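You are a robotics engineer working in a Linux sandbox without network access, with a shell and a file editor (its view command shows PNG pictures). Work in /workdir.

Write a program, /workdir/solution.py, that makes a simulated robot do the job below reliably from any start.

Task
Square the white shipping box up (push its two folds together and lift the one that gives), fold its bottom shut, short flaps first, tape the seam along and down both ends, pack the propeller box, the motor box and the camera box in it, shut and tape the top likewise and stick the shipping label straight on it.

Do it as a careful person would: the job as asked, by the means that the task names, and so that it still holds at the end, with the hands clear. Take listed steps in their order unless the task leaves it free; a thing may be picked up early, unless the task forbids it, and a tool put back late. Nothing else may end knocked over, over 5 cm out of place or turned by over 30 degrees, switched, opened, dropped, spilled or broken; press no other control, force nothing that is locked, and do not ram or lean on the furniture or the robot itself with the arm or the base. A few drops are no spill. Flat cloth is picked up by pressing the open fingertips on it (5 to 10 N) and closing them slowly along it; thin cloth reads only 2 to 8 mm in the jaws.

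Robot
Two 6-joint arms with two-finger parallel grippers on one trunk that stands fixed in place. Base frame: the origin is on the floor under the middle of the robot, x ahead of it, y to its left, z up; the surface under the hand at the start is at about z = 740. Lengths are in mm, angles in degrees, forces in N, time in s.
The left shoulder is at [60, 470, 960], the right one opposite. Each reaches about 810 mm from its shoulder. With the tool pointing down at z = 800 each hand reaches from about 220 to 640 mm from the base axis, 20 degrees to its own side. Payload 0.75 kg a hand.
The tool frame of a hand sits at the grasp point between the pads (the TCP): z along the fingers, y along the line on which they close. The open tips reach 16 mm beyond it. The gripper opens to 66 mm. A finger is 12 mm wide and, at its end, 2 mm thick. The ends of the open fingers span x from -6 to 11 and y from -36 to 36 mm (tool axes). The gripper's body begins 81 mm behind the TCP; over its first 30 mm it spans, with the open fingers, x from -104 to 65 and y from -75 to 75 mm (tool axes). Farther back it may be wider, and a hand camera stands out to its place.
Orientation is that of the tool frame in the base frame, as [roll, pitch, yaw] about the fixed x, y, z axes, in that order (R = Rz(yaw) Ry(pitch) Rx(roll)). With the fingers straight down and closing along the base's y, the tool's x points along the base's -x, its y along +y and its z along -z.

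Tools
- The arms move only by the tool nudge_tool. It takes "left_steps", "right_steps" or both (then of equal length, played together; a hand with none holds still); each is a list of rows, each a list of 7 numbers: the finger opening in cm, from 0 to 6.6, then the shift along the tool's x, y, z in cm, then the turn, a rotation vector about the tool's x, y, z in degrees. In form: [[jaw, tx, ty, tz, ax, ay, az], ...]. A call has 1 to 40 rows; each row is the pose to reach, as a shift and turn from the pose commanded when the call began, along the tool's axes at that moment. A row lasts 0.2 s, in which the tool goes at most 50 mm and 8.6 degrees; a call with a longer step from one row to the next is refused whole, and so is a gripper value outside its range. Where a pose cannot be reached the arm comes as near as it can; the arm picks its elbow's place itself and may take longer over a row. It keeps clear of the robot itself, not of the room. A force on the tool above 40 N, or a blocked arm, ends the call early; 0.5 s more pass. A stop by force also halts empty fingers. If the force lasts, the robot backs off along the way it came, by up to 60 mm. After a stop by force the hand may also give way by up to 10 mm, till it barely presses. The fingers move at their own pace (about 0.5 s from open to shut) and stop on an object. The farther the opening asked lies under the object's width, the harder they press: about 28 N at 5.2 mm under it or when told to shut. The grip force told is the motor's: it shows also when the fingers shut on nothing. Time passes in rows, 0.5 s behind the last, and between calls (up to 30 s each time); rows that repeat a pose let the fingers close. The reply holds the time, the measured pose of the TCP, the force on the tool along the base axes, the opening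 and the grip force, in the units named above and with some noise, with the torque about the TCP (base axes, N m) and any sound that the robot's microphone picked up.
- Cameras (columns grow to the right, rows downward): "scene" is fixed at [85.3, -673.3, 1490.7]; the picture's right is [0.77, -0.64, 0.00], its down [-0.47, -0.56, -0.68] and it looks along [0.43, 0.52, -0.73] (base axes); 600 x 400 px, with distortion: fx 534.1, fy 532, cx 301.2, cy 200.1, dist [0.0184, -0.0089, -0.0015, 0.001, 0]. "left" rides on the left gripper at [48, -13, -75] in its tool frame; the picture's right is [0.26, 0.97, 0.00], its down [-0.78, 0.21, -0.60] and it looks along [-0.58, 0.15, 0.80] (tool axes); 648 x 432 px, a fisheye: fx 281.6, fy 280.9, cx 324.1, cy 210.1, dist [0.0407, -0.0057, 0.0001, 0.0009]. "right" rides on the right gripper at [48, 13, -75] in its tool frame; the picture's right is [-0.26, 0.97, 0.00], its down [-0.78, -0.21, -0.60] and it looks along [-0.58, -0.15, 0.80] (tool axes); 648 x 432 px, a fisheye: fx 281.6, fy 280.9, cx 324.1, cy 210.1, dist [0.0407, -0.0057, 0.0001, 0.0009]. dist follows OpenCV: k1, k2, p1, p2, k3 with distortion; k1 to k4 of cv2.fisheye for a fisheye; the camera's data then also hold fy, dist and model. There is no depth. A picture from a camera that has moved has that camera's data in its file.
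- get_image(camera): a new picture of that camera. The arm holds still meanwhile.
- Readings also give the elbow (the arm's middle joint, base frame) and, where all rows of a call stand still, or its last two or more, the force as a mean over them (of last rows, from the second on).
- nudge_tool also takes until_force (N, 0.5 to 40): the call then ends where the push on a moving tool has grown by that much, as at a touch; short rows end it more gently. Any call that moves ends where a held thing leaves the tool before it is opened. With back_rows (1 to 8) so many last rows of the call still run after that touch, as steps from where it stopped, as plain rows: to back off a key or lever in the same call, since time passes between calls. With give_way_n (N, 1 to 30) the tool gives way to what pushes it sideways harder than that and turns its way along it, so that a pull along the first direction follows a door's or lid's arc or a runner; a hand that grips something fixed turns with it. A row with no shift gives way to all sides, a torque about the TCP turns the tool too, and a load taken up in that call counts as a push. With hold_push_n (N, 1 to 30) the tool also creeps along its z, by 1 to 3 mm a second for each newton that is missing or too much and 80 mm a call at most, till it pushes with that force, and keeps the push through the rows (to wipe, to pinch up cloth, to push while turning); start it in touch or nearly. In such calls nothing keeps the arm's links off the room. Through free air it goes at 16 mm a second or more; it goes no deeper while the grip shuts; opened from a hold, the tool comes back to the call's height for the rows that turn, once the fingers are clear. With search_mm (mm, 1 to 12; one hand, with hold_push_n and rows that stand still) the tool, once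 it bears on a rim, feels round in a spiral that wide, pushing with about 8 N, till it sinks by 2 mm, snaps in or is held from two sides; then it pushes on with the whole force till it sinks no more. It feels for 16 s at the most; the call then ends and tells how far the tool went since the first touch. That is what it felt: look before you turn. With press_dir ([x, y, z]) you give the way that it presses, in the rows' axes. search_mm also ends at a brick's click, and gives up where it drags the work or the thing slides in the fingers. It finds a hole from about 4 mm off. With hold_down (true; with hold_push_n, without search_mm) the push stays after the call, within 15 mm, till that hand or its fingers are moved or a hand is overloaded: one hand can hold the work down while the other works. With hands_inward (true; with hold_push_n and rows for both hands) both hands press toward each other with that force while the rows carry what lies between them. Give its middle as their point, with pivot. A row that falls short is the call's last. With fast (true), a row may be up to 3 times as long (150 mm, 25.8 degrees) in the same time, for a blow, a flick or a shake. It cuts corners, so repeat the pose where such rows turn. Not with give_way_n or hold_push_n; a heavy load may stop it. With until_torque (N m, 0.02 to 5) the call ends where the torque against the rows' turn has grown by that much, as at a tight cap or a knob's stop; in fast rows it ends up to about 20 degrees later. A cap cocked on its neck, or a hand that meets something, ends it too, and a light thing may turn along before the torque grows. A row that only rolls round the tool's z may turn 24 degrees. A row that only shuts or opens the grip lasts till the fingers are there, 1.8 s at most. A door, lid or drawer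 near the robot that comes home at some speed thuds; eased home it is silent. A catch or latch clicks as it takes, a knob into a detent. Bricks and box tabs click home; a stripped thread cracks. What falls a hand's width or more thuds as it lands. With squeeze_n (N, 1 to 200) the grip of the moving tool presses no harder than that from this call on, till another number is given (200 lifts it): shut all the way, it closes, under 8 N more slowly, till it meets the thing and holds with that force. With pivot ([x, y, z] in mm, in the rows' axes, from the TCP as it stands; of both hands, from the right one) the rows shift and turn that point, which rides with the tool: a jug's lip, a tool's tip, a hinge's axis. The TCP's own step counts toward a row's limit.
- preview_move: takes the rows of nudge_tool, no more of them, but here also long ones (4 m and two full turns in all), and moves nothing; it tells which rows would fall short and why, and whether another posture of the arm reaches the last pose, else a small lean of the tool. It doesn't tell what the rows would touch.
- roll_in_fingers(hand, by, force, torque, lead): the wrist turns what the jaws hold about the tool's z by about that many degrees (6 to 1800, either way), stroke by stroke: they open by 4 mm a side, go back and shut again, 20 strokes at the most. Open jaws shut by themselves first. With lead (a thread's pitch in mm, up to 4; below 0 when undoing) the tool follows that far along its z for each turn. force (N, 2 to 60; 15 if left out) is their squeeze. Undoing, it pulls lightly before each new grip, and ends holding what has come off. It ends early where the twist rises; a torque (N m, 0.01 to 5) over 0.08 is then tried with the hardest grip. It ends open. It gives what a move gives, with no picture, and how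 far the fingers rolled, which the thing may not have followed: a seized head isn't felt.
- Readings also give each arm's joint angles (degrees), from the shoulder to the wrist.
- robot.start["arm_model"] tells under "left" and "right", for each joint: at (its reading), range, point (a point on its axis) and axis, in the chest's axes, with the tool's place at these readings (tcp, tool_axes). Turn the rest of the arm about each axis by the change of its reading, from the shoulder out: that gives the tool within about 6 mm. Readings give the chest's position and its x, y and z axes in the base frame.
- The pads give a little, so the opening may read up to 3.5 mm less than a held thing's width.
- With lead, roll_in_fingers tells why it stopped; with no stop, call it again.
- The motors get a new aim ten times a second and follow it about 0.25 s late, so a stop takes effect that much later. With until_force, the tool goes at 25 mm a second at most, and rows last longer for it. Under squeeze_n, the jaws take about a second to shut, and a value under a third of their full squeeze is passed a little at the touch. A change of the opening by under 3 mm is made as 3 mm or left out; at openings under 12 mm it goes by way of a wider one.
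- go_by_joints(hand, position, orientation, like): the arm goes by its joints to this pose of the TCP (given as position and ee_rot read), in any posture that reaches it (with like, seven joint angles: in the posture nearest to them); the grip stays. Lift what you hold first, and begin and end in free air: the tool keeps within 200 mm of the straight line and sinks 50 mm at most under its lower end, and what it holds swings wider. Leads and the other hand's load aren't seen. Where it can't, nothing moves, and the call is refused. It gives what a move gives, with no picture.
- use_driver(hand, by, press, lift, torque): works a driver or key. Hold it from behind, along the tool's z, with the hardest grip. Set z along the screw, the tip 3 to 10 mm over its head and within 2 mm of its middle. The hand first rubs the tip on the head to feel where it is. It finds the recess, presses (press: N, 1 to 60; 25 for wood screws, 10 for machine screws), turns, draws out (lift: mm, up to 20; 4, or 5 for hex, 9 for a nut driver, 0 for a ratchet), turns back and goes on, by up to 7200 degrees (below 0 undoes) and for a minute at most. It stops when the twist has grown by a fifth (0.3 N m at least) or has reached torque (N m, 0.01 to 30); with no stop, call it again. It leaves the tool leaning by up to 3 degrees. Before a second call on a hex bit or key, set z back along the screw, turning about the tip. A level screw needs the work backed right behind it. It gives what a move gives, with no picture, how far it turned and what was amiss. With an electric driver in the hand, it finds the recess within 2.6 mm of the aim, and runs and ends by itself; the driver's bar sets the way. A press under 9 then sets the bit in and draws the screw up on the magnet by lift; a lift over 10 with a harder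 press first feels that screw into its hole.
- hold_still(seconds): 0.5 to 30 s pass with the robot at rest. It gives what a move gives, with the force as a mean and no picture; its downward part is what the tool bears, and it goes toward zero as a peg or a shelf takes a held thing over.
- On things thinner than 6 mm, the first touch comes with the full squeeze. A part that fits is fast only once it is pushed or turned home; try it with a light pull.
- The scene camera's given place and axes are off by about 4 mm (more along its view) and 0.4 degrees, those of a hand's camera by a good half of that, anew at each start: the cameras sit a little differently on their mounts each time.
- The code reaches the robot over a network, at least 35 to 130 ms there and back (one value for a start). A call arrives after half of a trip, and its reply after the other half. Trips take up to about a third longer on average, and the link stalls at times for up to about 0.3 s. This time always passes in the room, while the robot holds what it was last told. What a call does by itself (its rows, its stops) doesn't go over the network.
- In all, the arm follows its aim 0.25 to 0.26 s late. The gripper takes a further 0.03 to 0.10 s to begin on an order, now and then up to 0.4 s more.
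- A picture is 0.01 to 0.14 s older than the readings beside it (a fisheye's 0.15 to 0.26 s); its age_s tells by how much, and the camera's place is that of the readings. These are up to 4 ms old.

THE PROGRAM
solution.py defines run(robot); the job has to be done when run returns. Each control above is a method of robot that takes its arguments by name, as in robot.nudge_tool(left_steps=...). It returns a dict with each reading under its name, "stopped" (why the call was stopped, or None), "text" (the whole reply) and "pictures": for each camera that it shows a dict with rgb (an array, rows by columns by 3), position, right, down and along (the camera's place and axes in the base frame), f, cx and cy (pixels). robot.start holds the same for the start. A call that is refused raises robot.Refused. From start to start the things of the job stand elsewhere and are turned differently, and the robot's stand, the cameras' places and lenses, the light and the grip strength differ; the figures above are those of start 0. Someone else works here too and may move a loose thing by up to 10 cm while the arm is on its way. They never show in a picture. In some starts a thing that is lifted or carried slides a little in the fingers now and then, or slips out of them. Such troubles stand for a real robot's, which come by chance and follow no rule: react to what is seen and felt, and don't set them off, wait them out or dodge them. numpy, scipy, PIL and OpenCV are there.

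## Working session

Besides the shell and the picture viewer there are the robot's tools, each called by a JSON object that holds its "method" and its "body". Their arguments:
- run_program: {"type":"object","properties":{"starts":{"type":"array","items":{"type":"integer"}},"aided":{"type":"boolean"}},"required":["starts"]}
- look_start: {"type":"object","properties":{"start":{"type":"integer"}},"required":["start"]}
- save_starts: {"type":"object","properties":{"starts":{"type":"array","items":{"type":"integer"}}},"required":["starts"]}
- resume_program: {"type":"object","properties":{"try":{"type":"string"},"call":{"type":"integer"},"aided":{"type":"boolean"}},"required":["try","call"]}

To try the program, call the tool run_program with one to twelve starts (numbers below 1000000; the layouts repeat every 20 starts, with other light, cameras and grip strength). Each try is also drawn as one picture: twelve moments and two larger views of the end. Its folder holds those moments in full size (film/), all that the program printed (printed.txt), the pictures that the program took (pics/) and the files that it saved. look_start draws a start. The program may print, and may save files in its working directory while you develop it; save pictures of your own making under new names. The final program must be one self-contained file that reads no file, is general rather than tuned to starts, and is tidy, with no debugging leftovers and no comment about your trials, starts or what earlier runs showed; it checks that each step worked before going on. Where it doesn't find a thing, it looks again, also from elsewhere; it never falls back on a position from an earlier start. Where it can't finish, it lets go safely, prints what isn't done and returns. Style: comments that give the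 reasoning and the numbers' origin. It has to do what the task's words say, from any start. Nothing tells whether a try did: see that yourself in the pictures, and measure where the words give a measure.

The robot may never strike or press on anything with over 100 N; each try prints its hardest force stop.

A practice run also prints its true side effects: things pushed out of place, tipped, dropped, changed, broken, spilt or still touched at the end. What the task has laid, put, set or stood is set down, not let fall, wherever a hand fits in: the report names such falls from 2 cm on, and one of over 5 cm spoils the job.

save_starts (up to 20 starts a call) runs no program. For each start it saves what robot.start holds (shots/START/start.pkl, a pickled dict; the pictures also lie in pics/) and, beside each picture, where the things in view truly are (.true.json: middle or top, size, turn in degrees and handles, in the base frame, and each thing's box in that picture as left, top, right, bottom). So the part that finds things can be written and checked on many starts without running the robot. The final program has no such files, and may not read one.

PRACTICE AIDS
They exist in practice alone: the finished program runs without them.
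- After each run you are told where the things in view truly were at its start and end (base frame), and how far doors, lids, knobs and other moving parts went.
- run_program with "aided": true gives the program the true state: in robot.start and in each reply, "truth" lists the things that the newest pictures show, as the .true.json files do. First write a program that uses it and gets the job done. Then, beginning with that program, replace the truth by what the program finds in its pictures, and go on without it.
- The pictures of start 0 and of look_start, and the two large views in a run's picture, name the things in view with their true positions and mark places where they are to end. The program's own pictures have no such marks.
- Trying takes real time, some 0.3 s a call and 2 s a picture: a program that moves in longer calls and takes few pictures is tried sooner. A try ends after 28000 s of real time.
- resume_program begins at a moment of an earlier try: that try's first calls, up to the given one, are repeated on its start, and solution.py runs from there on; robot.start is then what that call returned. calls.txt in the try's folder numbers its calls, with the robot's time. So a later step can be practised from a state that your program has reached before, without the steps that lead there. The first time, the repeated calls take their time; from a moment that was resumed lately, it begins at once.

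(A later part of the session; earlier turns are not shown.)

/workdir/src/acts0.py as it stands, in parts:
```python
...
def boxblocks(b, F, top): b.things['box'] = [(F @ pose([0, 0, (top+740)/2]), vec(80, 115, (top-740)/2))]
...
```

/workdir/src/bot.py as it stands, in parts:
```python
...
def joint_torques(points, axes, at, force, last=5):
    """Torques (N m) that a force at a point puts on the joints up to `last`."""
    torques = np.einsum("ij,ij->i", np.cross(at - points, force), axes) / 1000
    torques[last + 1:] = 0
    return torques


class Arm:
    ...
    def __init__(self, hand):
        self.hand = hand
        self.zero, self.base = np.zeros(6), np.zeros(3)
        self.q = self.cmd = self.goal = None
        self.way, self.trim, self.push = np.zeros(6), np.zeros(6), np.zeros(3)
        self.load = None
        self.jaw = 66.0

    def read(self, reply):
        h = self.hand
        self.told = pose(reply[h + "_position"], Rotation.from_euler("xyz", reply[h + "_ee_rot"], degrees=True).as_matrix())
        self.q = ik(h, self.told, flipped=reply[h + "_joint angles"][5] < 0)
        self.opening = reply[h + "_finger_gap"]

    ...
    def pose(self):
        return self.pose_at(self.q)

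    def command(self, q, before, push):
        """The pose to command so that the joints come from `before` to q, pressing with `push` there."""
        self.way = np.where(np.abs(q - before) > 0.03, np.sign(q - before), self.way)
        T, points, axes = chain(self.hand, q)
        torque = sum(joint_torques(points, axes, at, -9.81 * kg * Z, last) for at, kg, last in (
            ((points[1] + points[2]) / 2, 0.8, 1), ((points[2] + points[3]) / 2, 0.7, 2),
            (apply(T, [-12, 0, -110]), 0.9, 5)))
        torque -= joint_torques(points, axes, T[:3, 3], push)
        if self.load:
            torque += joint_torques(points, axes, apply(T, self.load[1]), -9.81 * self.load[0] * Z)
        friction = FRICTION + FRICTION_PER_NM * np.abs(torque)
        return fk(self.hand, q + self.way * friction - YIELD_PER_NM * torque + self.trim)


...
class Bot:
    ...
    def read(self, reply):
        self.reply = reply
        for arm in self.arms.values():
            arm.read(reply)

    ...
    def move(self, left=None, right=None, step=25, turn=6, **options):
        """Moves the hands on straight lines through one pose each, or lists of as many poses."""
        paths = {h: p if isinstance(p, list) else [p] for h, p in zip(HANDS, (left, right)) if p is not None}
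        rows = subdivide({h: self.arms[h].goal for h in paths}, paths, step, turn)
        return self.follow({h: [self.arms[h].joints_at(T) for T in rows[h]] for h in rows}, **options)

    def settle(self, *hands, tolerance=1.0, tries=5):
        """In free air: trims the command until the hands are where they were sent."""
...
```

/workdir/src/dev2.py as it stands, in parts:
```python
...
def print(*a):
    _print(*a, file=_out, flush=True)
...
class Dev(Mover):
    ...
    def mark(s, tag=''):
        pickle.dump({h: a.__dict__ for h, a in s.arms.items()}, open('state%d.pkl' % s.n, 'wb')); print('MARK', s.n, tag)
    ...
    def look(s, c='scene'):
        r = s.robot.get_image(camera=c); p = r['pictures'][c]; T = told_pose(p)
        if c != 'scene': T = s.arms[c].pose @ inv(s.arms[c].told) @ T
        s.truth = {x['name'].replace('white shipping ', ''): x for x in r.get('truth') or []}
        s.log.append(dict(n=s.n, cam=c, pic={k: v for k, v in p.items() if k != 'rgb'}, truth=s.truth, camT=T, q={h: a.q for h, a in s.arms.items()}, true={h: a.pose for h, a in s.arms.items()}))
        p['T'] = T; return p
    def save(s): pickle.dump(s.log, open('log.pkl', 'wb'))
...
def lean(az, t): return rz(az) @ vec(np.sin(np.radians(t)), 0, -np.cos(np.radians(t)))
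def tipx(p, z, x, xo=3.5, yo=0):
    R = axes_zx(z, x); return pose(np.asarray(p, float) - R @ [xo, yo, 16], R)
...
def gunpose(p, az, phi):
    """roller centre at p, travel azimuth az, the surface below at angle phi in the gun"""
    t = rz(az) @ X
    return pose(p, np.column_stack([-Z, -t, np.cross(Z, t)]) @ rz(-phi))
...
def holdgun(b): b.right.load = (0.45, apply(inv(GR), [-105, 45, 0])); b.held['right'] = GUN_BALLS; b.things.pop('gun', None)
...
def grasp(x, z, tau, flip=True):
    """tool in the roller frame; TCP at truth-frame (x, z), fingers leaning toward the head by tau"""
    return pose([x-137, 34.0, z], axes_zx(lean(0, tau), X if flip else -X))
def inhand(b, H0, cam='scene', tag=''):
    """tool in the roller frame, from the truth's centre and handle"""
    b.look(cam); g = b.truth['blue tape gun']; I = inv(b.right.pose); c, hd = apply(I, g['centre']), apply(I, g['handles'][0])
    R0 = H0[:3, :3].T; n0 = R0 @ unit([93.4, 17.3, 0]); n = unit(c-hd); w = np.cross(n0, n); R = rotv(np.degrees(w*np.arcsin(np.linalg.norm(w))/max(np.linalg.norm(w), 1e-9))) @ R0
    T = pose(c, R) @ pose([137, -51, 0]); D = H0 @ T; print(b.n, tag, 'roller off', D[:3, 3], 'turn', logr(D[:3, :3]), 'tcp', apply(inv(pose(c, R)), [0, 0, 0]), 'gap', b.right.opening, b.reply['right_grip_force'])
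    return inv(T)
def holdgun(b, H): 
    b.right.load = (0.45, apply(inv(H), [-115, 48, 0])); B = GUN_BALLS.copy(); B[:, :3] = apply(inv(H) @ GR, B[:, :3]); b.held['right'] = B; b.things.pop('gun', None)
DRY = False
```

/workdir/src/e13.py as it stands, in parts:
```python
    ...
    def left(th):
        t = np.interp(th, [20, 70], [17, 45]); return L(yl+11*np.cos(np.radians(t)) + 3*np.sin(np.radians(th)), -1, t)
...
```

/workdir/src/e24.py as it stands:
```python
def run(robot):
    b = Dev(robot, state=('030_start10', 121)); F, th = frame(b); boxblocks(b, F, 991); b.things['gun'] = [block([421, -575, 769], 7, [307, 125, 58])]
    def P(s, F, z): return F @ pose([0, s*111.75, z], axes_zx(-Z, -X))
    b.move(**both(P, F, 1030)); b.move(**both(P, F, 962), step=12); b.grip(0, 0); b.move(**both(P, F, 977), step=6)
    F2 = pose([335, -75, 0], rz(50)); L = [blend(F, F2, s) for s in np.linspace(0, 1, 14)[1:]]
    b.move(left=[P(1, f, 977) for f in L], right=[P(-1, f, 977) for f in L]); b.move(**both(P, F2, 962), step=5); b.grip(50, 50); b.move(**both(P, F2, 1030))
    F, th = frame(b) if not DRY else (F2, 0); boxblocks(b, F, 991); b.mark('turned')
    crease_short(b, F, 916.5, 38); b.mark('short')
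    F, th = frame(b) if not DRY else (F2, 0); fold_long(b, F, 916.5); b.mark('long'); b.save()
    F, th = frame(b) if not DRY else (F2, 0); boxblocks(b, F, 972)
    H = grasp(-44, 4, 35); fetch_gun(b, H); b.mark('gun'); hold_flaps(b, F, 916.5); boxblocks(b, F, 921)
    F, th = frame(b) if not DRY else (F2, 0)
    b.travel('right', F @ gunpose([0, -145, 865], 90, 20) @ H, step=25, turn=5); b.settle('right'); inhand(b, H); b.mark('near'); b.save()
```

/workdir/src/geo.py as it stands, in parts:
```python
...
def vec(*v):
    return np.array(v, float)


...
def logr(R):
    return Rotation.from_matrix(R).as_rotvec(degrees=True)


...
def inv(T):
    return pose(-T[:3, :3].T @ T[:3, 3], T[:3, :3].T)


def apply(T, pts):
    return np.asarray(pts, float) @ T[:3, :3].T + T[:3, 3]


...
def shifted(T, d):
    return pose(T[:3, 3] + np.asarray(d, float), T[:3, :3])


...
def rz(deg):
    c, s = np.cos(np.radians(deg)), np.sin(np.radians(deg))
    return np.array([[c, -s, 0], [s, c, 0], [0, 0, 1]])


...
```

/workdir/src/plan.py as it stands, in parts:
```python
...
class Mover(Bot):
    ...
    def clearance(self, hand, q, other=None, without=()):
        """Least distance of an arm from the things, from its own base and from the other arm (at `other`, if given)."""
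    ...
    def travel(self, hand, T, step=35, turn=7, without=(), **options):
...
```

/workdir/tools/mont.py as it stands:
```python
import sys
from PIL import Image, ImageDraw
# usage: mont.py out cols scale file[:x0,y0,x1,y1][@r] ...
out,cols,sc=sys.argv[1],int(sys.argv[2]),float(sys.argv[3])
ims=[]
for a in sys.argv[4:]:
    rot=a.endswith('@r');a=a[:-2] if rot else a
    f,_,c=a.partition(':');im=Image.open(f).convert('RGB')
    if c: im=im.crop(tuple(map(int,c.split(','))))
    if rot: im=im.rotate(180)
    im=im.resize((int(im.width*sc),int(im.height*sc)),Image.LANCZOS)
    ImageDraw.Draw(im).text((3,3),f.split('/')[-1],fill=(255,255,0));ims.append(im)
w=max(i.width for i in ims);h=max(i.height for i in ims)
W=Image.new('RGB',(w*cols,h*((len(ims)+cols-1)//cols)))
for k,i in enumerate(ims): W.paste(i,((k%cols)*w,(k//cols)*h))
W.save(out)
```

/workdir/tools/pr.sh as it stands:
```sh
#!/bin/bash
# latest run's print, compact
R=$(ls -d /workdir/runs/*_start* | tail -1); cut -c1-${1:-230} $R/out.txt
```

{"method": "resume_program", "body": {"try": "030_start10", "call": 121, "aided": true}}

```text
start 10: the program crashed; ended at 422 s after 58 calls; force stops 2, the hardest at 41 N; side effects: parcel gun is still touched; picture: runs/039_start10/film.png
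truly, at the start (base frame, mm): white shipping box middle [383.0, -180.0, 742.0], turned -90.0 degrees; propeller box middle [393.0, 55.0, 755.0], turned -88.0 degrees; white shipping box inside top [338.0, -180.0, 818.0], turned -90.0 degrees; motor box middle [300.0, 5.0, 760.0], turned -86.0 degrees; camera box middle [284.0, 125.0, 757.0], turned -41.0 degrees; shipping label middle [515.0, 85.0, 815.0], turned -90.0 degrees; white shipping box back wall middle [383.0, -330.0, 751.0], turned to 178.0 degrees (shut 90.0, open 0.0); white shipping box back bottom flap middle [294.0, -330.0, 751.0], turned to 0.0 degrees (shut 90.0, open 0.0); white shipping box back top flap middle [472.0, -330.0, 751.0], turned to 0.0 degrees (shut 90.0, open 0.0); white shipping box left wall middle [383.0, -145.0, 748.0], turned to 2.0 degrees (shut 90.0, open 0.0); white shipping box front bottom flap middle [294.0, -180.0, 742.0], turned to 0.0 degrees (shut 90.0, open 0.0); white shipping box front top flap middle [472.0, -180.0, 742.0], turned to 0.0 degrees (shut 90.0, open 0.0); white shipping box left bottom flap middle [298.0, -145.0, 748.0], turned to 0.0 degrees (shut 90.0, open 0.0); white shipping box left top flap middle [468.0, -145.0, 748.0], turned to 0.0 degrees (shut 90.0, open 0.0); blue tape gun middle [419.0, -566.0, 769.0], turned 10.0 degrees; label feeder middle [541.0, 85.0, 777.0], turned -90.0 degrees
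truly, at the end (base frame, mm): white shipping box middle [390.0, -167.0, 866.0], turned -9.0 degrees; propeller box middle [400.0, 288.0, 755.0], turned -90.0 degrees; white shipping box inside top [401.0, -91.0, 911.0], turned -9.0 degrees; motor box middle [270.0, 201.0, 760.0], turned -90.0 degrees; camera box middle [270.0, 289.0, 757.0], turned 0.0 degrees; shipping label middle [515.0, 85.0, 815.0], turned -90.0 degrees; blue tape gun middle [423.0, -574.0, 870.0], turned 8.0 degrees; white shipping box back wall middle [419.0, -16.0, 866.0], turned to 92.4 degrees (shut 90.0, open 0.0); white shipping box back bottom flap middle [419.0, -16.0, 955.0], turned to 1.4 degrees (shut 90.0, open 0.0); white shipping box left bottom flap middle [330.0, -81.0, 922.0], turned to 76.4 degrees (shut 90.0, open 0.0); white shipping box left wall middle [294.0, -74.0, 866.0], turned to 87.6 degrees (shut 90.0, open 0.0); white shipping box back top flap middle [418.0, -20.0, 778.0], turned to 6.3 degrees (shut 90.0, open 0.0); white shipping box left top flap middle [293.0, -74.0, 781.0], turned to -1.2 degrees (shut 90.0, open 0.0); white shipping box right bottom flap middle [479.0, -101.0, 922.0], turned to 77.1 degrees (shut 90.0, open 0.0); white shipping box front bottom flap middle [390.0, -166.0, 955.0], turned to 1.1 degrees (shut 90.0, open 0.0); white shipping box right wall middle [515.0, -108.0, 866.0], turned to 87.6 degrees (shut 90.0, open 0.0)
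truly, parts that move: white shipping box back wall turns from 90 (shut) to 0 (open) degrees: 178 at the start, 90.1 to 178 on the way, 92.4 at the end; white shipping box back bottom flap turns from 90 (shut) to 0 (open) degrees: 0 at the start, -1.5 to 13.8 on the way, 1.4 at the end; white shipping box back top flap turns from 90 (shut) to 0 (open) degrees: 0 at the start, 0 to 18.6 on the way, 6.3 at the end; white shipping box left wall turns from 90 (shut) to 0 (open) degrees: 2 at the start, 2 to 89.9 on the way, 87.6 at the end; white shipping box front bottom flap turns from 90 (shut) to 0 (open) degrees: 0 at the start, -1.5 to 13.8 on the way, 1.1 at the end; white shipping box front top flap turns from 90 (shut) to 0 (open) degrees: 0 at the start, -8.9 to 1.3 on the way, -1.2 at the end; white shipping box left bottom flap turns from 90 (shut) to 0 (open) degrees: 0 at the start, -0.7 to 136.7 on the way, 76.4 at the end; white shipping box left top flap turns from 90 (shut) to 0 (open) degrees: 0 at the start, -1.2 to 0 on the way, -1.2 at the end
Traceback (most recent call last):
  File "solution.py", line 605, in run
    b.travel('right', F @ gunpose([0, -145, 865], 90, 20) @ H, step=25, turn=5); b.settle('right'); inhand(b, H); b.mark('near'); b.save()
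    ~~~~~~~~^^^^^^^^^^^^^^^^^^^^^^^^^^^^^^^^^^^^^^^^^^^^^^^^^^^^^^^^^^^^^^^^^^^
  File "solution.py", line 439, in travel
    raise GiveUp(f"the {hand} arm cannot reach {T[:3, 3].round()} {goal.round()}")
<run_path>.GiveUp: the right arm cannot reach [ 637. -133. 1023.] [ 16.  63.  11.  56.  88. -48.]
```

```bash
cd /workdir; tools/pr.sh 170
```

```text
122 frame [350.7 -84.5 866. ] 1.0 87.8
131 frame [336.7 -72.  866. ] 52.0 87.2
MARK 131 turned
call 137 STOP stopped in row 1 (right hand): the held thing left the tool; the commanded pose is now the measured one []
140 pinch BOX [286.0, -131.0, 866.0] -40.0 tilt 90 in [335.0, -71.0, 911.0] BB=-2 BT=1 BW=91 FB=-2 LB=137 LT=0 LW=89 RB=137 RT=-0 RW=89
143 rest BOX [284.0, -130.0, 866.0] -40.0 tilt 90 in [334.0, -71.0, 911.0] BB=-1 BT=1 BW=92 FB=-1 LB=77 LT=0 LW=88 RB=77 RT=-0 RW=88
MARK 143 short
144 frame [333.1 -71.1 866. ] 50.0 87.9
149 20 BOX [286.0, -128.0, 866.0] -43.0 tilt 90 in [338.0, -72.0, 911.0] BB=13 BT=2 BW=90 FB=13 FT=-1 LB=77 LT=0 LW=90 RB=77 RW=90
clear 85.43991347810325
151 55 BOX [303.0, -106.0, 866.0] -51.0 tilt 91 in [363.0, -57.0, 910.0] BB=14 BT=14 BW=90 FB=14 FT=-9 LB=78 LW=90 RB=78 RT=-0 RW=90
clear 94.17835548798152
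call 152 STOP stopped in row 5 (left hand): the force on the tool passed its limit at 40 N (the readings are from after the  []
155 92 BOX [309.0, -100.0, 867.0] -53.0 tilt 91 in [371.0, -52.0, 910.0] BB=9 BT=16 BW=91 FB=11 FT=-1 LB=78 LW=89 RB=77 RT=1 RW=89
clear 106.35438404560725
call 156 STOP stopped in row 6 (right hand): the force on the tool passed its limit at 41 N (the readings are from after the []
159 rest BOX [317.0, -90.0, 867.0] -56.0 tilt 92 in [382.0, -47.0, 910.0] BB=12 BT=16 BW=90 FB=9 FT=-1 LB=77 LW=90 RB=77 RT=2 RW=90
MARK 159 long
160 frame [379.1 -44.8 867. ] 34.0 89.8
169  roller off [-0.2 -0.6 -2.7] turn [-0.1  0.8 -0.1] tcp [-43.9 -16.6   4.3] gap 21.6 32.1
MARK 169 gun
176 half BOX [390.0, -167.0, 866.0] -9.0 tilt 90 in [401.0, -91.0, 911.0] BB=1 BT=6 BW=92 FB=1 LB=76 LT=-1 LW=88 RB=77 RW=88
178 held BOX [390.0, -167.0, 866.0] -9.0 tilt 90 in [401.0, -91.0, 911.0] BB=1 BT=6 BW=92 FB=1 LB=76 LT=-1 LW=88 RB=77 RW=88
178  l p [323.3  41.4 910.6] err [ -1.9   6.2 -20.8] [2.6 1.5 0.5] F [ 1. -2.  6.] gap 40.0
179 frame [402.1 -91.3 866. ] 81.0 87.6
```

```bash
cd /workdir
python3 - <<'E'
s=open('src/e24.py').read().split('\n')
s=[s[0],s[1].replace("('030_start10', 121)","('039_start10', 131)"),"    F2 = pose([335, -75, 0], rz(50)); F = F2 if DRY else F"]+s[7:]
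open('src/e25.py','w').write('\n'.join(s).replace('916.5, 38','916.5, 26'))
E
./b.sh src/geo.py src/bot.py src/plan.py src/dev2.py src/acts0.py src/e25.py;  python3 tools/dry.py runs/030_start10 | tail -30
```

```text
built 601

left [ -77.   14.   31.  -56.   38. -123.] [-44.  43.  97.  42. 113.  88.]
right [ -35.  -15.   62.    1.   23. -111.] [ 44.  26. 143. 110.  87.  82.]
```

{"method": "resume_program", "body": {"try": "039_start10", "call": 131, "aided": true}}

```text
start 10: the program ran to its end; ended at 436 s after 54 calls; force stops 0; side effects: parcel back bottom is still touched; parcel front bottom is still touched; parcel gun is still touched; parcel gun does not stay where it was left; picture: runs/040_start10/film.png
truly, at the start (base frame, mm): white shipping box middle [383.0, -180.0, 742.0], turned -90.0 degrees; propeller box middle [393.0, 55.0, 755.0], turned -88.0 degrees; white shipping box inside top [338.0, -180.0, 818.0], turned -90.0 degrees; motor box middle [300.0, 5.0, 760.0], turned -86.0 degrees; camera box middle [284.0, 125.0, 757.0], turned -41.0 degrees; shipping label middle [515.0, 85.0, 815.0], turned -90.0 degrees; white shipping box back wall middle [383.0, -330.0, 751.0], turned to 178.0 degrees (shut 90.0, open 0.0); white shipping box back bottom flap middle [294.0, -330.0, 751.0], turned to 0.0 degrees (shut 90.0, open 0.0); white shipping box back top flap middle [472.0, -330.0, 751.0], turned to 0.0 degrees (shut 90.0, open 0.0); white shipping box left wall middle [383.0, -145.0, 748.0], turned to 2.0 degrees (shut 90.0, open 0.0); white shipping box front bottom flap middle [294.0, -180.0, 742.0], turned to 0.0 degrees (shut 90.0, open 0.0); white shipping box front top flap middle [472.0, -180.0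, 742.0], turned to 0.0 degrees (shut 90.0, open 0.0); white shipping box left bottom flap middle [298.0, -145.0, 748.0], turned to 0.0 degrees (shut 90.0, open 0.0); white shipping box left top flap middle [468.0, -145.0, 748.0], turned to 0.0 degrees (shut 90.0, open 0.0); blue tape gun middle [419.0, -566.0, 769.0], turned 10.0 degrees; label feeder middle [541.0, 85.0, 777.0], turned -90.0 degrees
truly, at the end (base frame, mm): white shipping box middle [282.0, -128.0, 866.0], turned -42.0 degrees; propeller box middle [400.0, 288.0, 755.0], turned -90.0 degrees; white shipping box inside top [333.0, -71.0, 911.0], turned -42.0 degrees; motor box middle [270.0, 201.0, 760.0], turned -90.0 degrees; camera box middle [270.0, 289.0, 757.0], turned 0.0 degrees; shipping label middle [515.0, 85.0, 815.0], turned -90.0 degrees; white shipping box left bottom flap middle [280.0, -24.0, 913.0], turned to 90.1 degrees (shut 90.0, open 0.0); white shipping box left wall middle [252.0, 2.0, 866.0], turned to 88.3 degrees (shut 90.0, open 0.0); blue tape gun middle [511.0, -230.0, 976.0], turned 136.0 degrees; white shipping box front bottom flap middle [308.0, -100.0, 917.0], turned to 90.3 degrees (shut 90.0, open 0.0); white shipping box back bottom flap middle [363.0, -46.0, 917.0], turned to 90.3 degrees (shut 90.0, open 0.0); white shipping box back wall middle [388.0, -17.0, 866.0], turned to 91.7 degrees (shut 90.0, open 0.0); white shipping box left top flap middle [252.0, 2.0, 781.0], turned to 0.0 degrees (shut 90.0, open 0.0); white shipping box right bottom flap middle [390.0, -122.0, 913.0], turned to 90.1 degrees (shut 90.0, open 0.0); white shipping box right wall middle [418.0, -148.0, 866.0], turned to 88.3 degrees (shut 90.0, open 0.0); white shipping box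 front top flap middle [283.0, -127.0, 778.0], turned to 2.0 degrees (shut 90.0, open 0.0)
truly, parts that move: white shipping box back wall turns from 90 (shut) to 0 (open) degrees: 178 at the start, 90.6 to 178 on the way, 91.7 at the end; white shipping box back bottom flap turns from 90 (shut) to 0 (open) degrees: 0 at the start, -1.5 to 90.3 on the way, 90.3 at the end; white shipping box back top flap turns from 90 (shut) to 0 (open) degrees: 0 at the start, -0.9 to 1.3 on the way, -0.9 at the end; white shipping box left wall turns from 90 (shut) to 0 (open) degrees: 2 at the start, 2 to 89.5 on the way, 88.3 at the end; white shipping box front bottom flap turns from 90 (shut) to 0 (open) degrees: 0 at the start, -1.5 to 90.3 on the way, 90.3 at the end; white shipping box front top flap turns from 90 (shut) to 0 (open) degrees: 0 at the start, 0 to 2.2 on the way, 2 at the end; white shipping box left bottom flap turns from 90 (shut) to 0 (open) degrees: 0 at the start, -0.7 to 150.2 on the way, 90.1 at the end; white shipping box left top flap turns from 90 (shut) to 0 (open) degrees: 0 at the start, 0 to 0 on the way, 0 at the end
```

```bash
cd /workdir; tools/pr.sh 170
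```

```text
132 frame [336.7 -72.  866. ] 52.0 87.2
call 138 STOP stopped in row 3 (right hand): the held thing left the tool; the commanded pose is now the measured one []
141 pinch BOX [282.0, -128.0, 867.0] -40.0 tilt 90 in [332.0, -69.0, 911.0] BB=-1 BT=1 BW=93 FB=-1 LB=150 LT=0 LW=87 RB=151 RT=-0 RW=87
144 rest BOX [281.0, -127.0, 866.0] -41.0 tilt 90 in [331.0, -69.0, 911.0] BB=-1 BT=1 BW=93 FB=-1 LB=85 LT=0 LW=87 RB=85 RT=-0 RW=87
MARK 144 short
145 frame [331.6 -69.4 866. ] 49.0 87.4
150 20 BOX [281.0, -126.0, 866.0] -42.0 tilt 90 in [332.0, -69.0, 911.0] BB=14 BT=1 BW=92 FB=15 FT=0 LB=85 LW=88 RB=85 RT=-0 RW=88
clear 81.80714010146679
152 55 BOX [282.0, -126.0, 866.0] -42.0 tilt 90 in [334.0, -70.0, 911.0] BB=52 BT=1 BW=91 FB=55 FT=0 LB=88 LW=90 RB=88 RT=-0 RW=90
clear 49.759327825351306
154 92 BOX [282.0, -126.0, 866.0] -42.0 tilt 90 in [333.0, -69.0, 911.0] BB=90 BT=0 BW=91 FB=90 FT=0 LB=90 LT=0 LW=89 RB=90 RW=89
clear 12.567404479683276
156 rest BOX [282.0, -126.0, 866.0] -42.0 tilt 90 in [333.0, -69.0, 911.0] BB=46 BT=0 BW=91 FB=47 FT=0 LB=88 LT=0 LW=89 RB=88 RW=89
MARK 156 long
157 frame [332.4 -68.1 866. ] 48.0 88.7
166  roller off [ 0.5  0.8 -1.8] turn [-0.2  0.8  0.3] tcp [-44.4 -16.9   3.3] gap 21.6 32.2
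MARK 166 gun
174 half BOX [282.0, -126.0, 866.0] -42.0 tilt 90 in [333.0, -69.0, 911.0] BB=72 BT=0 BW=91 FB=70 FT=1 LB=89 LT=0 LW=89 RB=89
176 held BOX [282.0, -128.0, 866.0] -42.0 tilt 90 in [333.0, -71.0, 911.0] BB=90 BT=-1 BW=92 FB=90 FT=2 LB=90 LT=0 LW=88 RB=90
176  l p [258.8  -5.6 935.9] err [-1.9 -2.   4.5] [-0.4 -0.2 -0.5] F [-4.  1. 24.] gap 39.2
177 frame [332.8 -70.5 866. ] 48.0 88.3
185  roller off [-0.4 -2.  -2.5] turn [-0.1  0.8 -0.6] tcp [-44.  -17.    4.2] gap 21.6 31.9
MARK 185 near
```

```bash
cd /workdir
python3 - <<'E'
s=open('src/bot.py').read()
s=s.replace("self.load = None\n","self.load, self.tip = None, np.zeros(3)\n").replace("joint_torques(points, axes, T[:3, 3], push)","joint_torques(points, axes, apply(T, self.tip), push)")
open('src/bot.py','w').write(s)
E
cat > src/e26.py <<'E'
def run(robot):
    b = Dev(robot, state=('040_start10', 185)); H0 = H = grasp(-44, 4, 35); holdgun(b, H); b.right.tip = inv(H)[:3, 3]; zt = 916.5
    F = pose([332.8, -70.5, 0], rz(48)); R = F[:3, :3]; boxblocks(b, F, 921)
    def G(y, z, pitch): return F @ gunpose([0, y, zt+z], 90, -pitch) @ H
    def rep(tag):
        Hn = inhand(b, H0, 'scene', tag); T = inv(F) @ b.right.pose @ inv(Hn); t = b.truth
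        print('     roller', T[:3, 3]-[0, 0, zt], 'nominal grip', (inv(F) @ b.right.pose @ inv(H0))[:3, 3]-[0, 0, zt], 'box', t.get('box', {}).get('centre'), t.get('box', {}).get('yaw'), [round(t[k]['now']) for k in t if 'bottom' in k], [k for k in t if 'tape' in k and 'gun' not in k])
    b.move(right=G(-130, -55, -20), step=5); b.settle('right'); rep('near')
    b.move(right=[G(-124, -55, -20)]*3, push={'right': R @ (5*Y)}, keep_trim=True); rep('press')
    b.move(right=G(-124, -5, -20), step=6, push={'right': R @ vec(0, 5, 2)}, keep_trim=True); rep('up')
    for a in (30, 60, 90):
        n = vec(0, -np.cos(np.radians(a)), np.sin(np.radians(a))); p = vec(0, -108.5, -1.5) + 16*n
        b.move(right=G(p[1], p[2], -20+a/6), step=4, push={'right': R @ (-5*n + 2*np.cross(n, X))}, keep_trim=True, wait=0)
    rep('corner')
    b.move(right=G(0, 14.5, 5), step=10, push={'right': R @ vec(0, 2, -5)}); rep('middle'); b.look('left'); b.mark('middle')
    print('clear', b.clearance('left', b.left.q, None, ['box']))
    b.move(left=shifted(b.left.goal, [0, 0, 25]), step=8); rep('left off'); b.look('left'); b.left.jaw = 30
    K2 = lambda z: F @ tipx([62, -10, zt+z], lean(180, 48), X, -2)
    b.travel('left', K2(40)); b.move(left=K2(3.5), step=8, push={'left': -14*Z}); rep('left side'); b.mark('side')
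    b.move(right=G(105, 14.5, 55), step=10, turn=4, push={'right': R @ vec(0, 2, -5)}); rep('end of top'); b.look('left')
    print('clear', b.clearance('left', b.left.q, None, ['box']))
    for a in (60, 30, 0):
        n = vec(0, np.cos(np.radians(a)), np.sin(np.radians(a))); p = vec(0, 108.5, -1.5) + 16*n
        b.move(right=G(p[1], p[2], 62), step=4, push={'right': R @ (-5*n + 2*np.cross(n, X))}, wait=0)
    rep('corner')
    b.move(right=G(124, -55, 62), step=6, push={'right': R @ vec(0, -5, -2)}); rep('down'); b.mark('down')
    for p in (50, 40, 30, 20):
        out = max(0, 26*np.cos(np.radians(117-(90-p)))-11.5)
        b.move(right=G(124+out, -55, p), step=6, turn=2.5, push={'right': R @ vec(0, -5, -2)}); rep('cut %d' % p)
    b.move(right=G(190, -55, 20), step=8); rep('away'); b.mark('away'); b.save()
E
./b.sh src/geo.py src/bot.py src/plan.py src/dev2.py src/acts0.py src/e26.py;  V=1 python3 tools/dry.py runs/040_start10 | grep -v roller | tail -30
```

```text
built 622
MARK 198 middle
clear 36.912108271706785
left [-76.  14.  31. -43.  36. -54.] [-43.  56. 100.  40.  94.  95.]
right [ 14.  -9.  61. -76.  27. -68.] [103.  45. 108.  69.  83.  61.]
```

{"method": "resume_program", "body": {"try": "040_start10", "call": 185, "aided": true}}

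```text
start 10: the program ran to its end; ended at 487 s after 40 calls; force stops 0; side effects: parcel back bottom is still touched; parcel gun is still touched; picture: runs/041_start10/film.png
truly, at the start (base frame, mm): white shipping box middle [383.0, -180.0, 742.0], turned -90.0 degrees; propeller box middle [393.0, 55.0, 755.0], turned -88.0 degrees; white shipping box inside top [338.0, -180.0, 818.0], turned -90.0 degrees; motor box middle [300.0, 5.0, 760.0], turned -86.0 degrees; camera box middle [284.0, 125.0, 757.0], turned -41.0 degrees; shipping label middle [515.0, 85.0, 815.0], turned -90.0 degrees; white shipping box back wall middle [383.0, -330.0, 751.0], turned to 178.0 degrees (shut 90.0, open 0.0); white shipping box back bottom flap middle [294.0, -330.0, 751.0], turned to 0.0 degrees (shut 90.0, open 0.0); white shipping box back top flap middle [472.0, -330.0, 751.0], turned to 0.0 degrees (shut 90.0, open 0.0); white shipping box left wall middle [383.0, -145.0, 748.0], turned to 2.0 degrees (shut 90.0, open 0.0); white shipping box front bottom flap middle [294.0, -180.0, 742.0], turned to 0.0 degrees (shut 90.0, open 0.0); white shipping box front top flap middle [472.0, -180.0, 742.0], turned to 0.0 degrees (shut 90.0, open 0.0); white shipping box left bottom flap middle [298.0, -145.0, 748.0], turned to 0.0 degrees (shut 90.0, open 0.0); white shipping box left top flap middle [468.0, -145.0, 748.0], turned to 0.0 degrees (shut 90.0, open 0.0); blue tape gun middle [419.0, -566.0, 769.0], turned 10.0 degrees; label feeder middle [541.0, 85.0, 777.0], turned -90.0 degrees
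truly, at the end (base frame, mm): propeller box middle [400.0, 288.0, 755.0], turned -90.0 degrees; white shipping box inside top [353.0, -92.0, 911.0], turned -38.0 degrees; motor box middle [270.0, 201.0, 760.0], turned -90.0 degrees; camera box middle [270.0, 289.0, 757.0], turned 0.0 degrees; shipping label middle [515.0, 85.0, 815.0], turned -90.0 degrees; white shipping box back bottom flap middle [372.0, -58.0, 917.0], turned to 90.1 degrees (shut 90.0, open 0.0); blue tape gun middle [181.0, 47.0, 1007.0], turned -99.0 degrees; white shipping box back wall middle [396.0, -28.0, 866.0], turned to 87.6 degrees (shut 90.0, open 0.0); white shipping box left bottom flap middle [294.0, -43.0, 913.0], turned to 89.8 degrees (shut 90.0, open 0.0); white shipping box right bottom flap middle [407.0, -137.0, 913.0], turned to 89.8 degrees (shut 90.0, open 0.0); white shipping box front bottom flap middle [329.0, -122.0, 917.0], turned to 90.1 degrees (shut 90.0, open 0.0); white shipping box left wall middle [263.0, -20.0, 866.0], turned to 92.4 degrees (shut 90.0, open 0.0); white shipping box back top flap middle [396.0, -27.0, 778.0], turned to -1.7 degrees (shut 90.0, open 0.0); white shipping box right wall middle [438.0, -159.0, 866.0], turned to 92.4 degrees (shut 90.0, open 0.0); white shipping box left top flap middle [263.0, -20.0, 781.0], turned to 0.0 degrees (shut 90.0, open 0.0); label feeder middle [541.0, 85.0, 777.0], turned -90.0 degrees
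truly, parts that move: white shipping box back wall turns from 90 (shut) to 0 (open) degrees: 178 at the start, 87.6 to 178 on the way, 87.6 at the end; white shipping box back bottom flap turns from 90 (shut) to 0 (open) degrees: 0 at the start, -1.5 to 90.3 on the way, 90.1 at the end; white shipping box back top flap turns from 90 (shut) to 0 (open) degrees: 0 at the start, -1.8 to 1.3 on the way, -1.7 at the end; white shipping box left wall turns from 90 (shut) to 0 (open) degrees: 2 at the start, 2 to 92.4 on the way, 92.4 at the end; white shipping box front bottom flap turns from 90 (shut) to 0 (open) degrees: 0 at the start, -1.5 to 90.3 on the way, 90.1 at the end; white shipping box front top flap turns from 90 (shut) to 0 (open) degrees: 0 at the start, 0 to 2.2 on the way, 1.1 at the end; white shipping box left bottom flap turns from 90 (shut) to 0 (open) degrees: 0 at the start, 0 to 150.2 on the way, 89.8 at the end; white shipping box left top flap turns from 90 (shut) to 0 (open) degrees: 0 at the start, 0 to 0 on the way, 0 at the end
```

```bash
cd /workdir; tools/pr.sh 150 | sed 's/tcp.*//'
```

```text
189 near roller off [-0.8 -1.4 -3. ] turn [-0.2  0.8 -0.5] 
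     roller [   3.5 -129.7  -53.3] nominal grip [   0.5 -130.7  -54.6] box [282.0, -128.0, 866.0] -42.0 [90, 90, 90, 90] []
191 press roller off [ 0.   1.9 -4.1] turn [-0.2  1.3  0.7] 
     roller [   4.  -130.2  -54.1] nominal grip [  -0.2 -128.4  -53.5] box [282.0, -128.0, 866.0] -42.0 [90, 90, 90, 90] []
call 192 STOP  ['heard: rip, rip']
193 up roller off [ 0.6  3.6 -5.6] turn [-0.3  1.8  1.1] 
     roller [   5.8 -129.9   -6.9] nominal grip [   0.2 -126.8   -5.2] box [282.0, -128.0, 866.0] -42.0 [90, 90, 90, 90] []
call 195 STOP  ['heard: rip']
197 corner roller off [ 1.1  5.3 -4.4] turn [-0.3  1.4  1.6] 
     roller [   3.  -123.5   11.3] nominal grip [  -1.4 -118.3   12.7] box [282.0, -128.0, 866.0] -42.0 [90, 90, 90, 90] []
call 198 STOP  ['heard: snap']
199 middle roller off [-1.3 -2.9 18.8] turn [ 1.3 -6.8 -0.9] 
     roller [-17.1   5.7  19.4] nominal grip [ 1.7  2.7 18.5] box [282.0, -128.0, 866.0] -42.0 [90, 90, 90, 90] []
MARK 200 middle
clear 38.57020868100204
202 left off roller off [-0.9 -1.4 19.9] turn [ 1.3 -7.1 -0.4] 
     roller [-17.9   4.8  19.2] nominal grip [ 2.   3.3 18.6] box [283.0, -127.0, 866.0] -42.0 [90, 90, 90, 90] []
206 left side roller off [-0.9 -1.2 19.4] turn [ 1.3 -7.  -0.4] 
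     roller [-17.1   5.5  19.2] nominal grip [ 2.3  4.1 18.5] box [283.0, -127.0, 866.0] -42.0 [90, 90, 90, 90] []
MARK 206 side
208 end of top roller off [-0.4  6.2 20.5] turn [ 1.3 -7.1  2.2] 
     roller [-22.8 102.6  15.6] nominal grip [ -2.3 105.9  10.2] box [283.0, -127.0, 866.0] -42.0 [90, 90, 90, 90] []
clear 78.4595510364198
213 corner roller off [-0.2  7.2 19.6] turn [ 1.3 -6.9  2.5] 
     roller [-16.9 116.5  15.2] nominal grip [  2.7 119.6   8.7] box [283.0, -127.0, 866.0] -42.0 [90, 90, 90, 90] []
215 down roller off [-1.2 36.  29. ] turn [  1.9 -10.2  12.2] 
     roller [-20.1 109.2  10.1] nominal grip [  8.2 123.9 -23.4] box [290.0, -136.0, 866.0] -42.0 [90, 90, 90, 90] []
MARK 215 down
217 cut 50 roller off [-1.6 40.7 32.1] turn [  2.1 -11.4  13.7] 
     roller [-23.  103.9  11.6] nominal grip [  8.5 129.5 -20.7] box [292.0, -140.0, 866.0] -41.0 [90, 90, 90, 90] []
219 cut 40 roller off [-22.  -15.5  72. ] turn [  4.9 -26.6  -4.3] 
     roller [-70.6 145.  -48.7] nominal grip [  0.9 117.6 -55.5] box [305.0, -152.0, 866.0] -38.0 [90, 90, 90, 90] []
221 cut 30 roller off [-15.6  -8.2  60.6] turn [  4.1 -22.2  -2.2] 
     roller [-60.  133.6 -49.5] nominal grip [  0.2 117.4 -59.2] box [305.0, -152.0, 866.0] -38.0 [90, 90, 90, 90] []
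223 cut 20 roller off [-14.7  -7.2  60.8] turn [  4.1 -22.2  -2. ] 
     roller [-58.9 131.9 -48.2] nominal grip [  1.7 119.3 -59.7] box [305.0, -152.0, 866.0] -38.0 [90, 90, 90, 90] []
225 away roller off [-15.9  -9.6  60.8] turn [  4.1 -22.3  -2.5] 
     roller [-62.6 204.7 -46.8] nominal grip [ -1.9 189.9 -58.8] box [305.0, -152.0, 866.0] -38.0 [90, 90, 90, 90] []
MARK 225 away
```

```bash
cd /workdir; R=runs/041_start10/pics; ls $R | grep png | tr '\n' ' '; python3 - <<'E'
import glob,os,subprocess
f=sorted(glob.glob('/workdir/runs/041_start10/pics/*.png'),key=lambda f:int(os.path.basename(f).split('_')[0]))
sc=[x for x in f if 'scene' in x]; le=[x for x in f if 'left' in x]
subprocess.run(['python3','tools/mont.py','v/a.png','4','2']+[x+':190,100,390,300' for x in sc[1:9]])
subprocess.run(['python3','tools/mont.py','v/b.png','3','0.8']+le)
E
```

```text
224_scene.png 228_scene.png 230_scene.png 232_scene.png 236_scene.png 238_scene.png 239_left.png 241_scene.png 242_left.png 245_scene.png 247_scene.png 248_left.png 252_scene.png 254_scene.png 256_scene.png 258_scene.png 260_scene.png 262_scene.png 264_scene.png 
```

View /workdir/v/a.png

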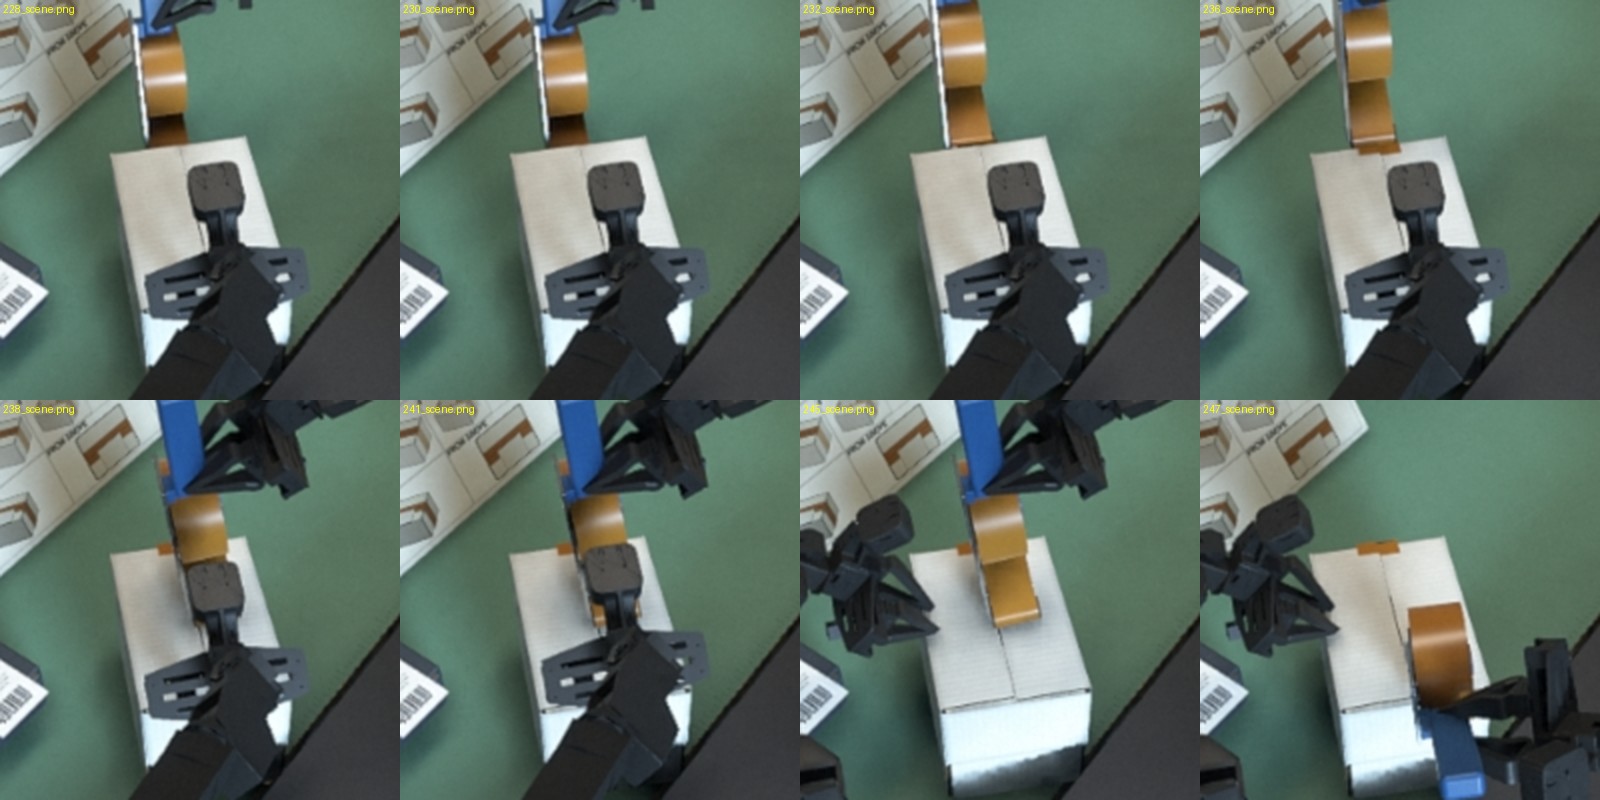

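View /workdir/v/b.png

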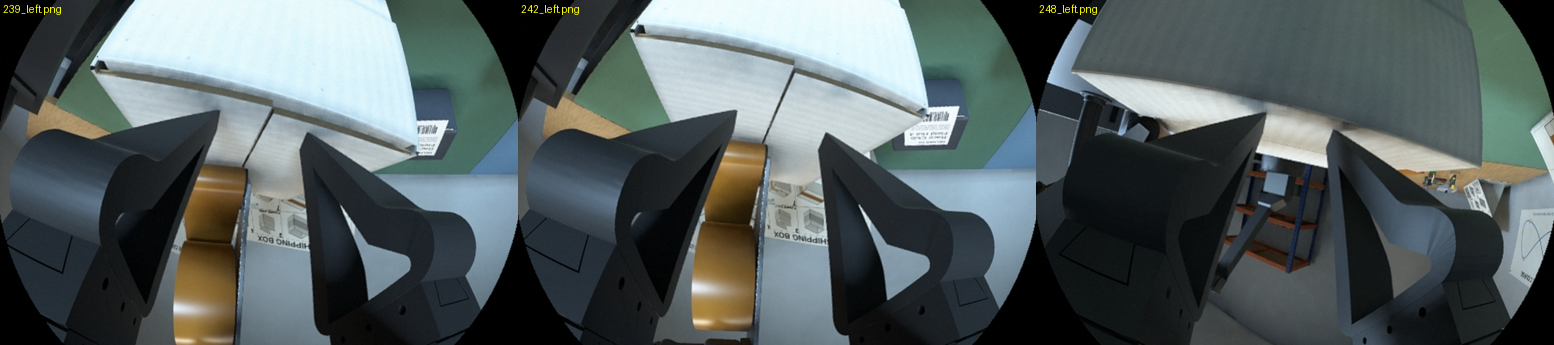

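```bash
cd /workdir
cat > src/tapex.py <<'E'
def tapesetup(robot, state, F, zt=916.5):
    b = Dev(robot, state=state); H0 = grasp(-44, 4, 35); holdgun(b, H0); b.right.tip = inv(H0)[:3, 3]; boxblocks(b, F, zt+4.5)
    def G(y, z, pitch, x=0): return F @ gunpose([x, y, zt+z], 90, -pitch) @ H0
    def rep(tag):
        b.look(); t = b.truth; N = inv(F) @ b.right.pose @ inv(H0); s = ''
        if 'blue tape gun' in t:
            global print; keep = print; print = lambda *a: None; Hn = inhand(b, H0); print = keep; T = inv(F) @ b.right.pose @ inv(Hn)
            s = 'roller %s turn %s' % (T[:3, 3]-[0, 0, zt], logr((H0 @ inv(Hn))[:3, :3]))
        print(b.n, tag, 'grip', N[:3, 3]-[0, 0, zt], s, 'box', t.get('box inside', {}).get('top'), t.get('box inside', {}).get('yaw'), [round(t[k]['now']) for k in t if 'bottom' in k])
    return b, G, rep
E
cat > src/e27.py <<'E'
def run(robot):
    F = pose([332.8, -70.5, 0], rz(48)); R = F[:3, :3]; zt = 916.5
    b, G, rep = tapesetup(robot, ('040_start10', 185), F)
    b.move(right=G(-135, -55, -15), step=5); b.settle('right')
    b.move(right=[G(-128, -55, -15)]*3, push={'right': R @ (4*Y)}, keep_trim=True); rep('press')
    b.move(right=G(-128, -5, -5), step=6, push={'right': R @ vec(0, 4, 3)}, keep_trim=True); rep('up')
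    for a in (30, 60, 90):
        n = vec(0, -np.cos(np.radians(a)), np.sin(np.radians(a))); p = vec(0, -109, -0.5) + 19*n
        b.move(right=G(p[1], p[2], -5+a/2.5), step=4, turn=3, push={'right': R @ (-4*n + 3*np.cross(n, X))}, wait=0); rep('corner %d' % a)
    b.move(right=G(-50, 16, 35), step=6, push={'right': R @ vec(0, 3, -4)}); rep('top'); b.mark('top')
    b.move(left=shifted(b.left.goal, [0, 0, 25]), step=8); b.left.jaw = 30
    K2 = lambda z: F @ tipx([62, -10, zt+z], lean(180, 48), X, -2)
    b.travel('left', K2(40)); b.move(left=K2(3.5), step=8, push={'left': -14*Z})
    b.move(right=G(100, 15, 50), step=8, turn=4, push={'right': R @ vec(0, 3, -4)}); rep('end of top'); b.mark('end')
    b.move(right=G(165, 15, 55), step=6, push={'right': R @ vec(0, 3, 0)}); rep('beyond')
    b.move(right=G(155, -35, 70), step=6, push={'right': R @ vec(0, 2, -2)}); rep('lower')
    b.move(right=G(135, -55, 80), step=6, push={'right': R @ vec(0, 0, -3)}); rep('near wall'); b.mark('near')
    b.move(right=[G(125, -55, 80)]*3, step=6, push={'right': R @ vec(0, -4, -2)}); rep('wall')
    for p in (65, 50, 35):
        b.move(right=G(130, -55, p), step=6, turn=2.5, push={'right': R @ vec(0, 0, -2)}); rep('cut %d' % p)
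    b.move(right=G(170, -40, 35), step=8); rep('away'); b.save()
E
./b.sh src/geo.py src/bot.py src/plan.py src/dev2.py src/acts0.py src/tapex.py src/e27.py;  python3 tools/dry.py runs/040_start10 | grep -v roller | tail -30
```

```text
built 623

left [-76.   6.  31. -43.  36. -54.] [-43.  56. 102.  40.  94.  95.]
right [ 14.  -9.  44. -83.  26. -68.] [106.  63. 110.  67.  90.  55.]
```

{"method": "resume_program", "body": {"try": "040_start10", "call": 185, "aided": true}}

```text
start 10: the program ran to its end; ended at 495 s after 50 calls; force stops 0; side effects: parcel back bottom is still touched; parcel gun is still touched; picture: runs/042_start10/film.png
truly, at the start (base frame, mm): white shipping box middle [383.0, -180.0, 742.0], turned -90.0 degrees; propeller box middle [393.0, 55.0, 755.0], turned -88.0 degrees; white shipping box inside top [338.0, -180.0, 818.0], turned -90.0 degrees; motor box middle [300.0, 5.0, 760.0], turned -86.0 degrees; camera box middle [284.0, 125.0, 757.0], turned -41.0 degrees; shipping label middle [515.0, 85.0, 815.0], turned -90.0 degrees; white shipping box back wall middle [383.0, -330.0, 751.0], turned to 178.0 degrees (shut 90.0, open 0.0); white shipping box back bottom flap middle [294.0, -330.0, 751.0], turned to 0.0 degrees (shut 90.0, open 0.0); white shipping box back top flap middle [472.0, -330.0, 751.0], turned to 0.0 degrees (shut 90.0, open 0.0); white shipping box left wall middle [383.0, -145.0, 748.0], turned to 2.0 degrees (shut 90.0, open 0.0); white shipping box front bottom flap middle [294.0, -180.0, 742.0], turned to 0.0 degrees (shut 90.0, open 0.0); white shipping box front top flap middle [472.0, -180.0, 742.0], turned to 0.0 degrees (shut 90.0, open 0.0); white shipping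 box left bottom flap middle [298.0, -145.0, 748.0], turned to 0.0 degrees (shut 90.0, open 0.0); white shipping box left top flap middle [468.0, -145.0, 748.0], turned to 0.0 degrees (shut 90.0, open 0.0); blue tape gun middle [419.0, -566.0, 769.0], turned 10.0 degrees; label feeder middle [541.0, 85.0, 777.0], turned -90.0 degrees
truly, at the end (base frame, mm): white shipping box middle [283.0, -127.0, 866.0], turned -42.0 degrees; propeller box middle [400.0, 288.0, 755.0], turned -90.0 degrees; white shipping box inside top [335.0, -70.0, 911.0], turned -42.0 degrees; motor box middle [270.0, 201.0, 760.0], turned -90.0 degrees; camera box middle [270.0, 289.0, 757.0], turned 0.0 degrees; shipping label middle [515.0, 85.0, 815.0], turned -90.0 degrees; white shipping box back bottom flap middle [364.0, -45.0, 917.0], turned to 90.2 degrees (shut 90.0, open 0.0); white shipping box back wall middle [389.0, -16.0, 866.0], turned to 91.8 degrees (shut 90.0, open 0.0); blue tape gun middle [179.0, 67.0, 1014.0], turned -41.0 degrees; white shipping box left bottom flap middle [281.0, -23.0, 913.0], turned to 89.9 degrees (shut 90.0, open 0.0); white shipping box front bottom flap middle [309.0, -99.0, 917.0], turned to 90.1 degrees (shut 90.0, open 0.0); white shipping box left wall middle [253.0, 3.0, 866.0], turned to 88.2 degrees (shut 90.0, open 0.0); white shipping box back top flap middle [389.0, -17.0, 778.0], turned to 0.2 degrees (shut 90.0, open 0.0); white shipping box left top flap middle [253.0, 3.0, 782.0], turned to 0.0 degrees (shut 90.0, open 0.0); white shipping box front top flap middle [283.0, -127.0, 778.0], turned to 0.9 degrees (shut 90.0, open 0.0); label feeder middle [541.0, 85.0, 777.0], turned -90.0 degrees
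truly, parts that move: white shipping box back wall turns from 90 (shut) to 0 (open) degrees: 178 at the start, 91.7 to 178 on the way, 91.8 at the end; white shipping box back bottom flap turns from 90 (shut) to 0 (open) degrees: 0 at the start, 0 to 90.3 on the way, 90.2 at the end; white shipping box back top flap turns from 90 (shut) to 0 (open) degrees: 0 at the start, -0.8 to 0.4 on the way, 0.2 at the end; white shipping box left wall turns from 90 (shut) to 0 (open) degrees: 2 at the start, 2 to 88.3 on the way, 88.2 at the end; white shipping box front bottom flap turns from 90 (shut) to 0 (open) degrees: 0 at the start, 0 to 90.3 on the way, 90.1 at the end; white shipping box front top flap turns from 90 (shut) to 0 (open) degrees: 0 at the start, 0 to 2 on the way, 0.9 at the end; white shipping box left bottom flap turns from 90 (shut) to 0 (open) degrees: 0 at the start, 0 to 90.1 on the way, 89.9 at the end; white shipping box left top flap turns from 90 (shut) to 0 (open) degrees: 0 at the start, 0 to 0 on the way, 0 at the end
```

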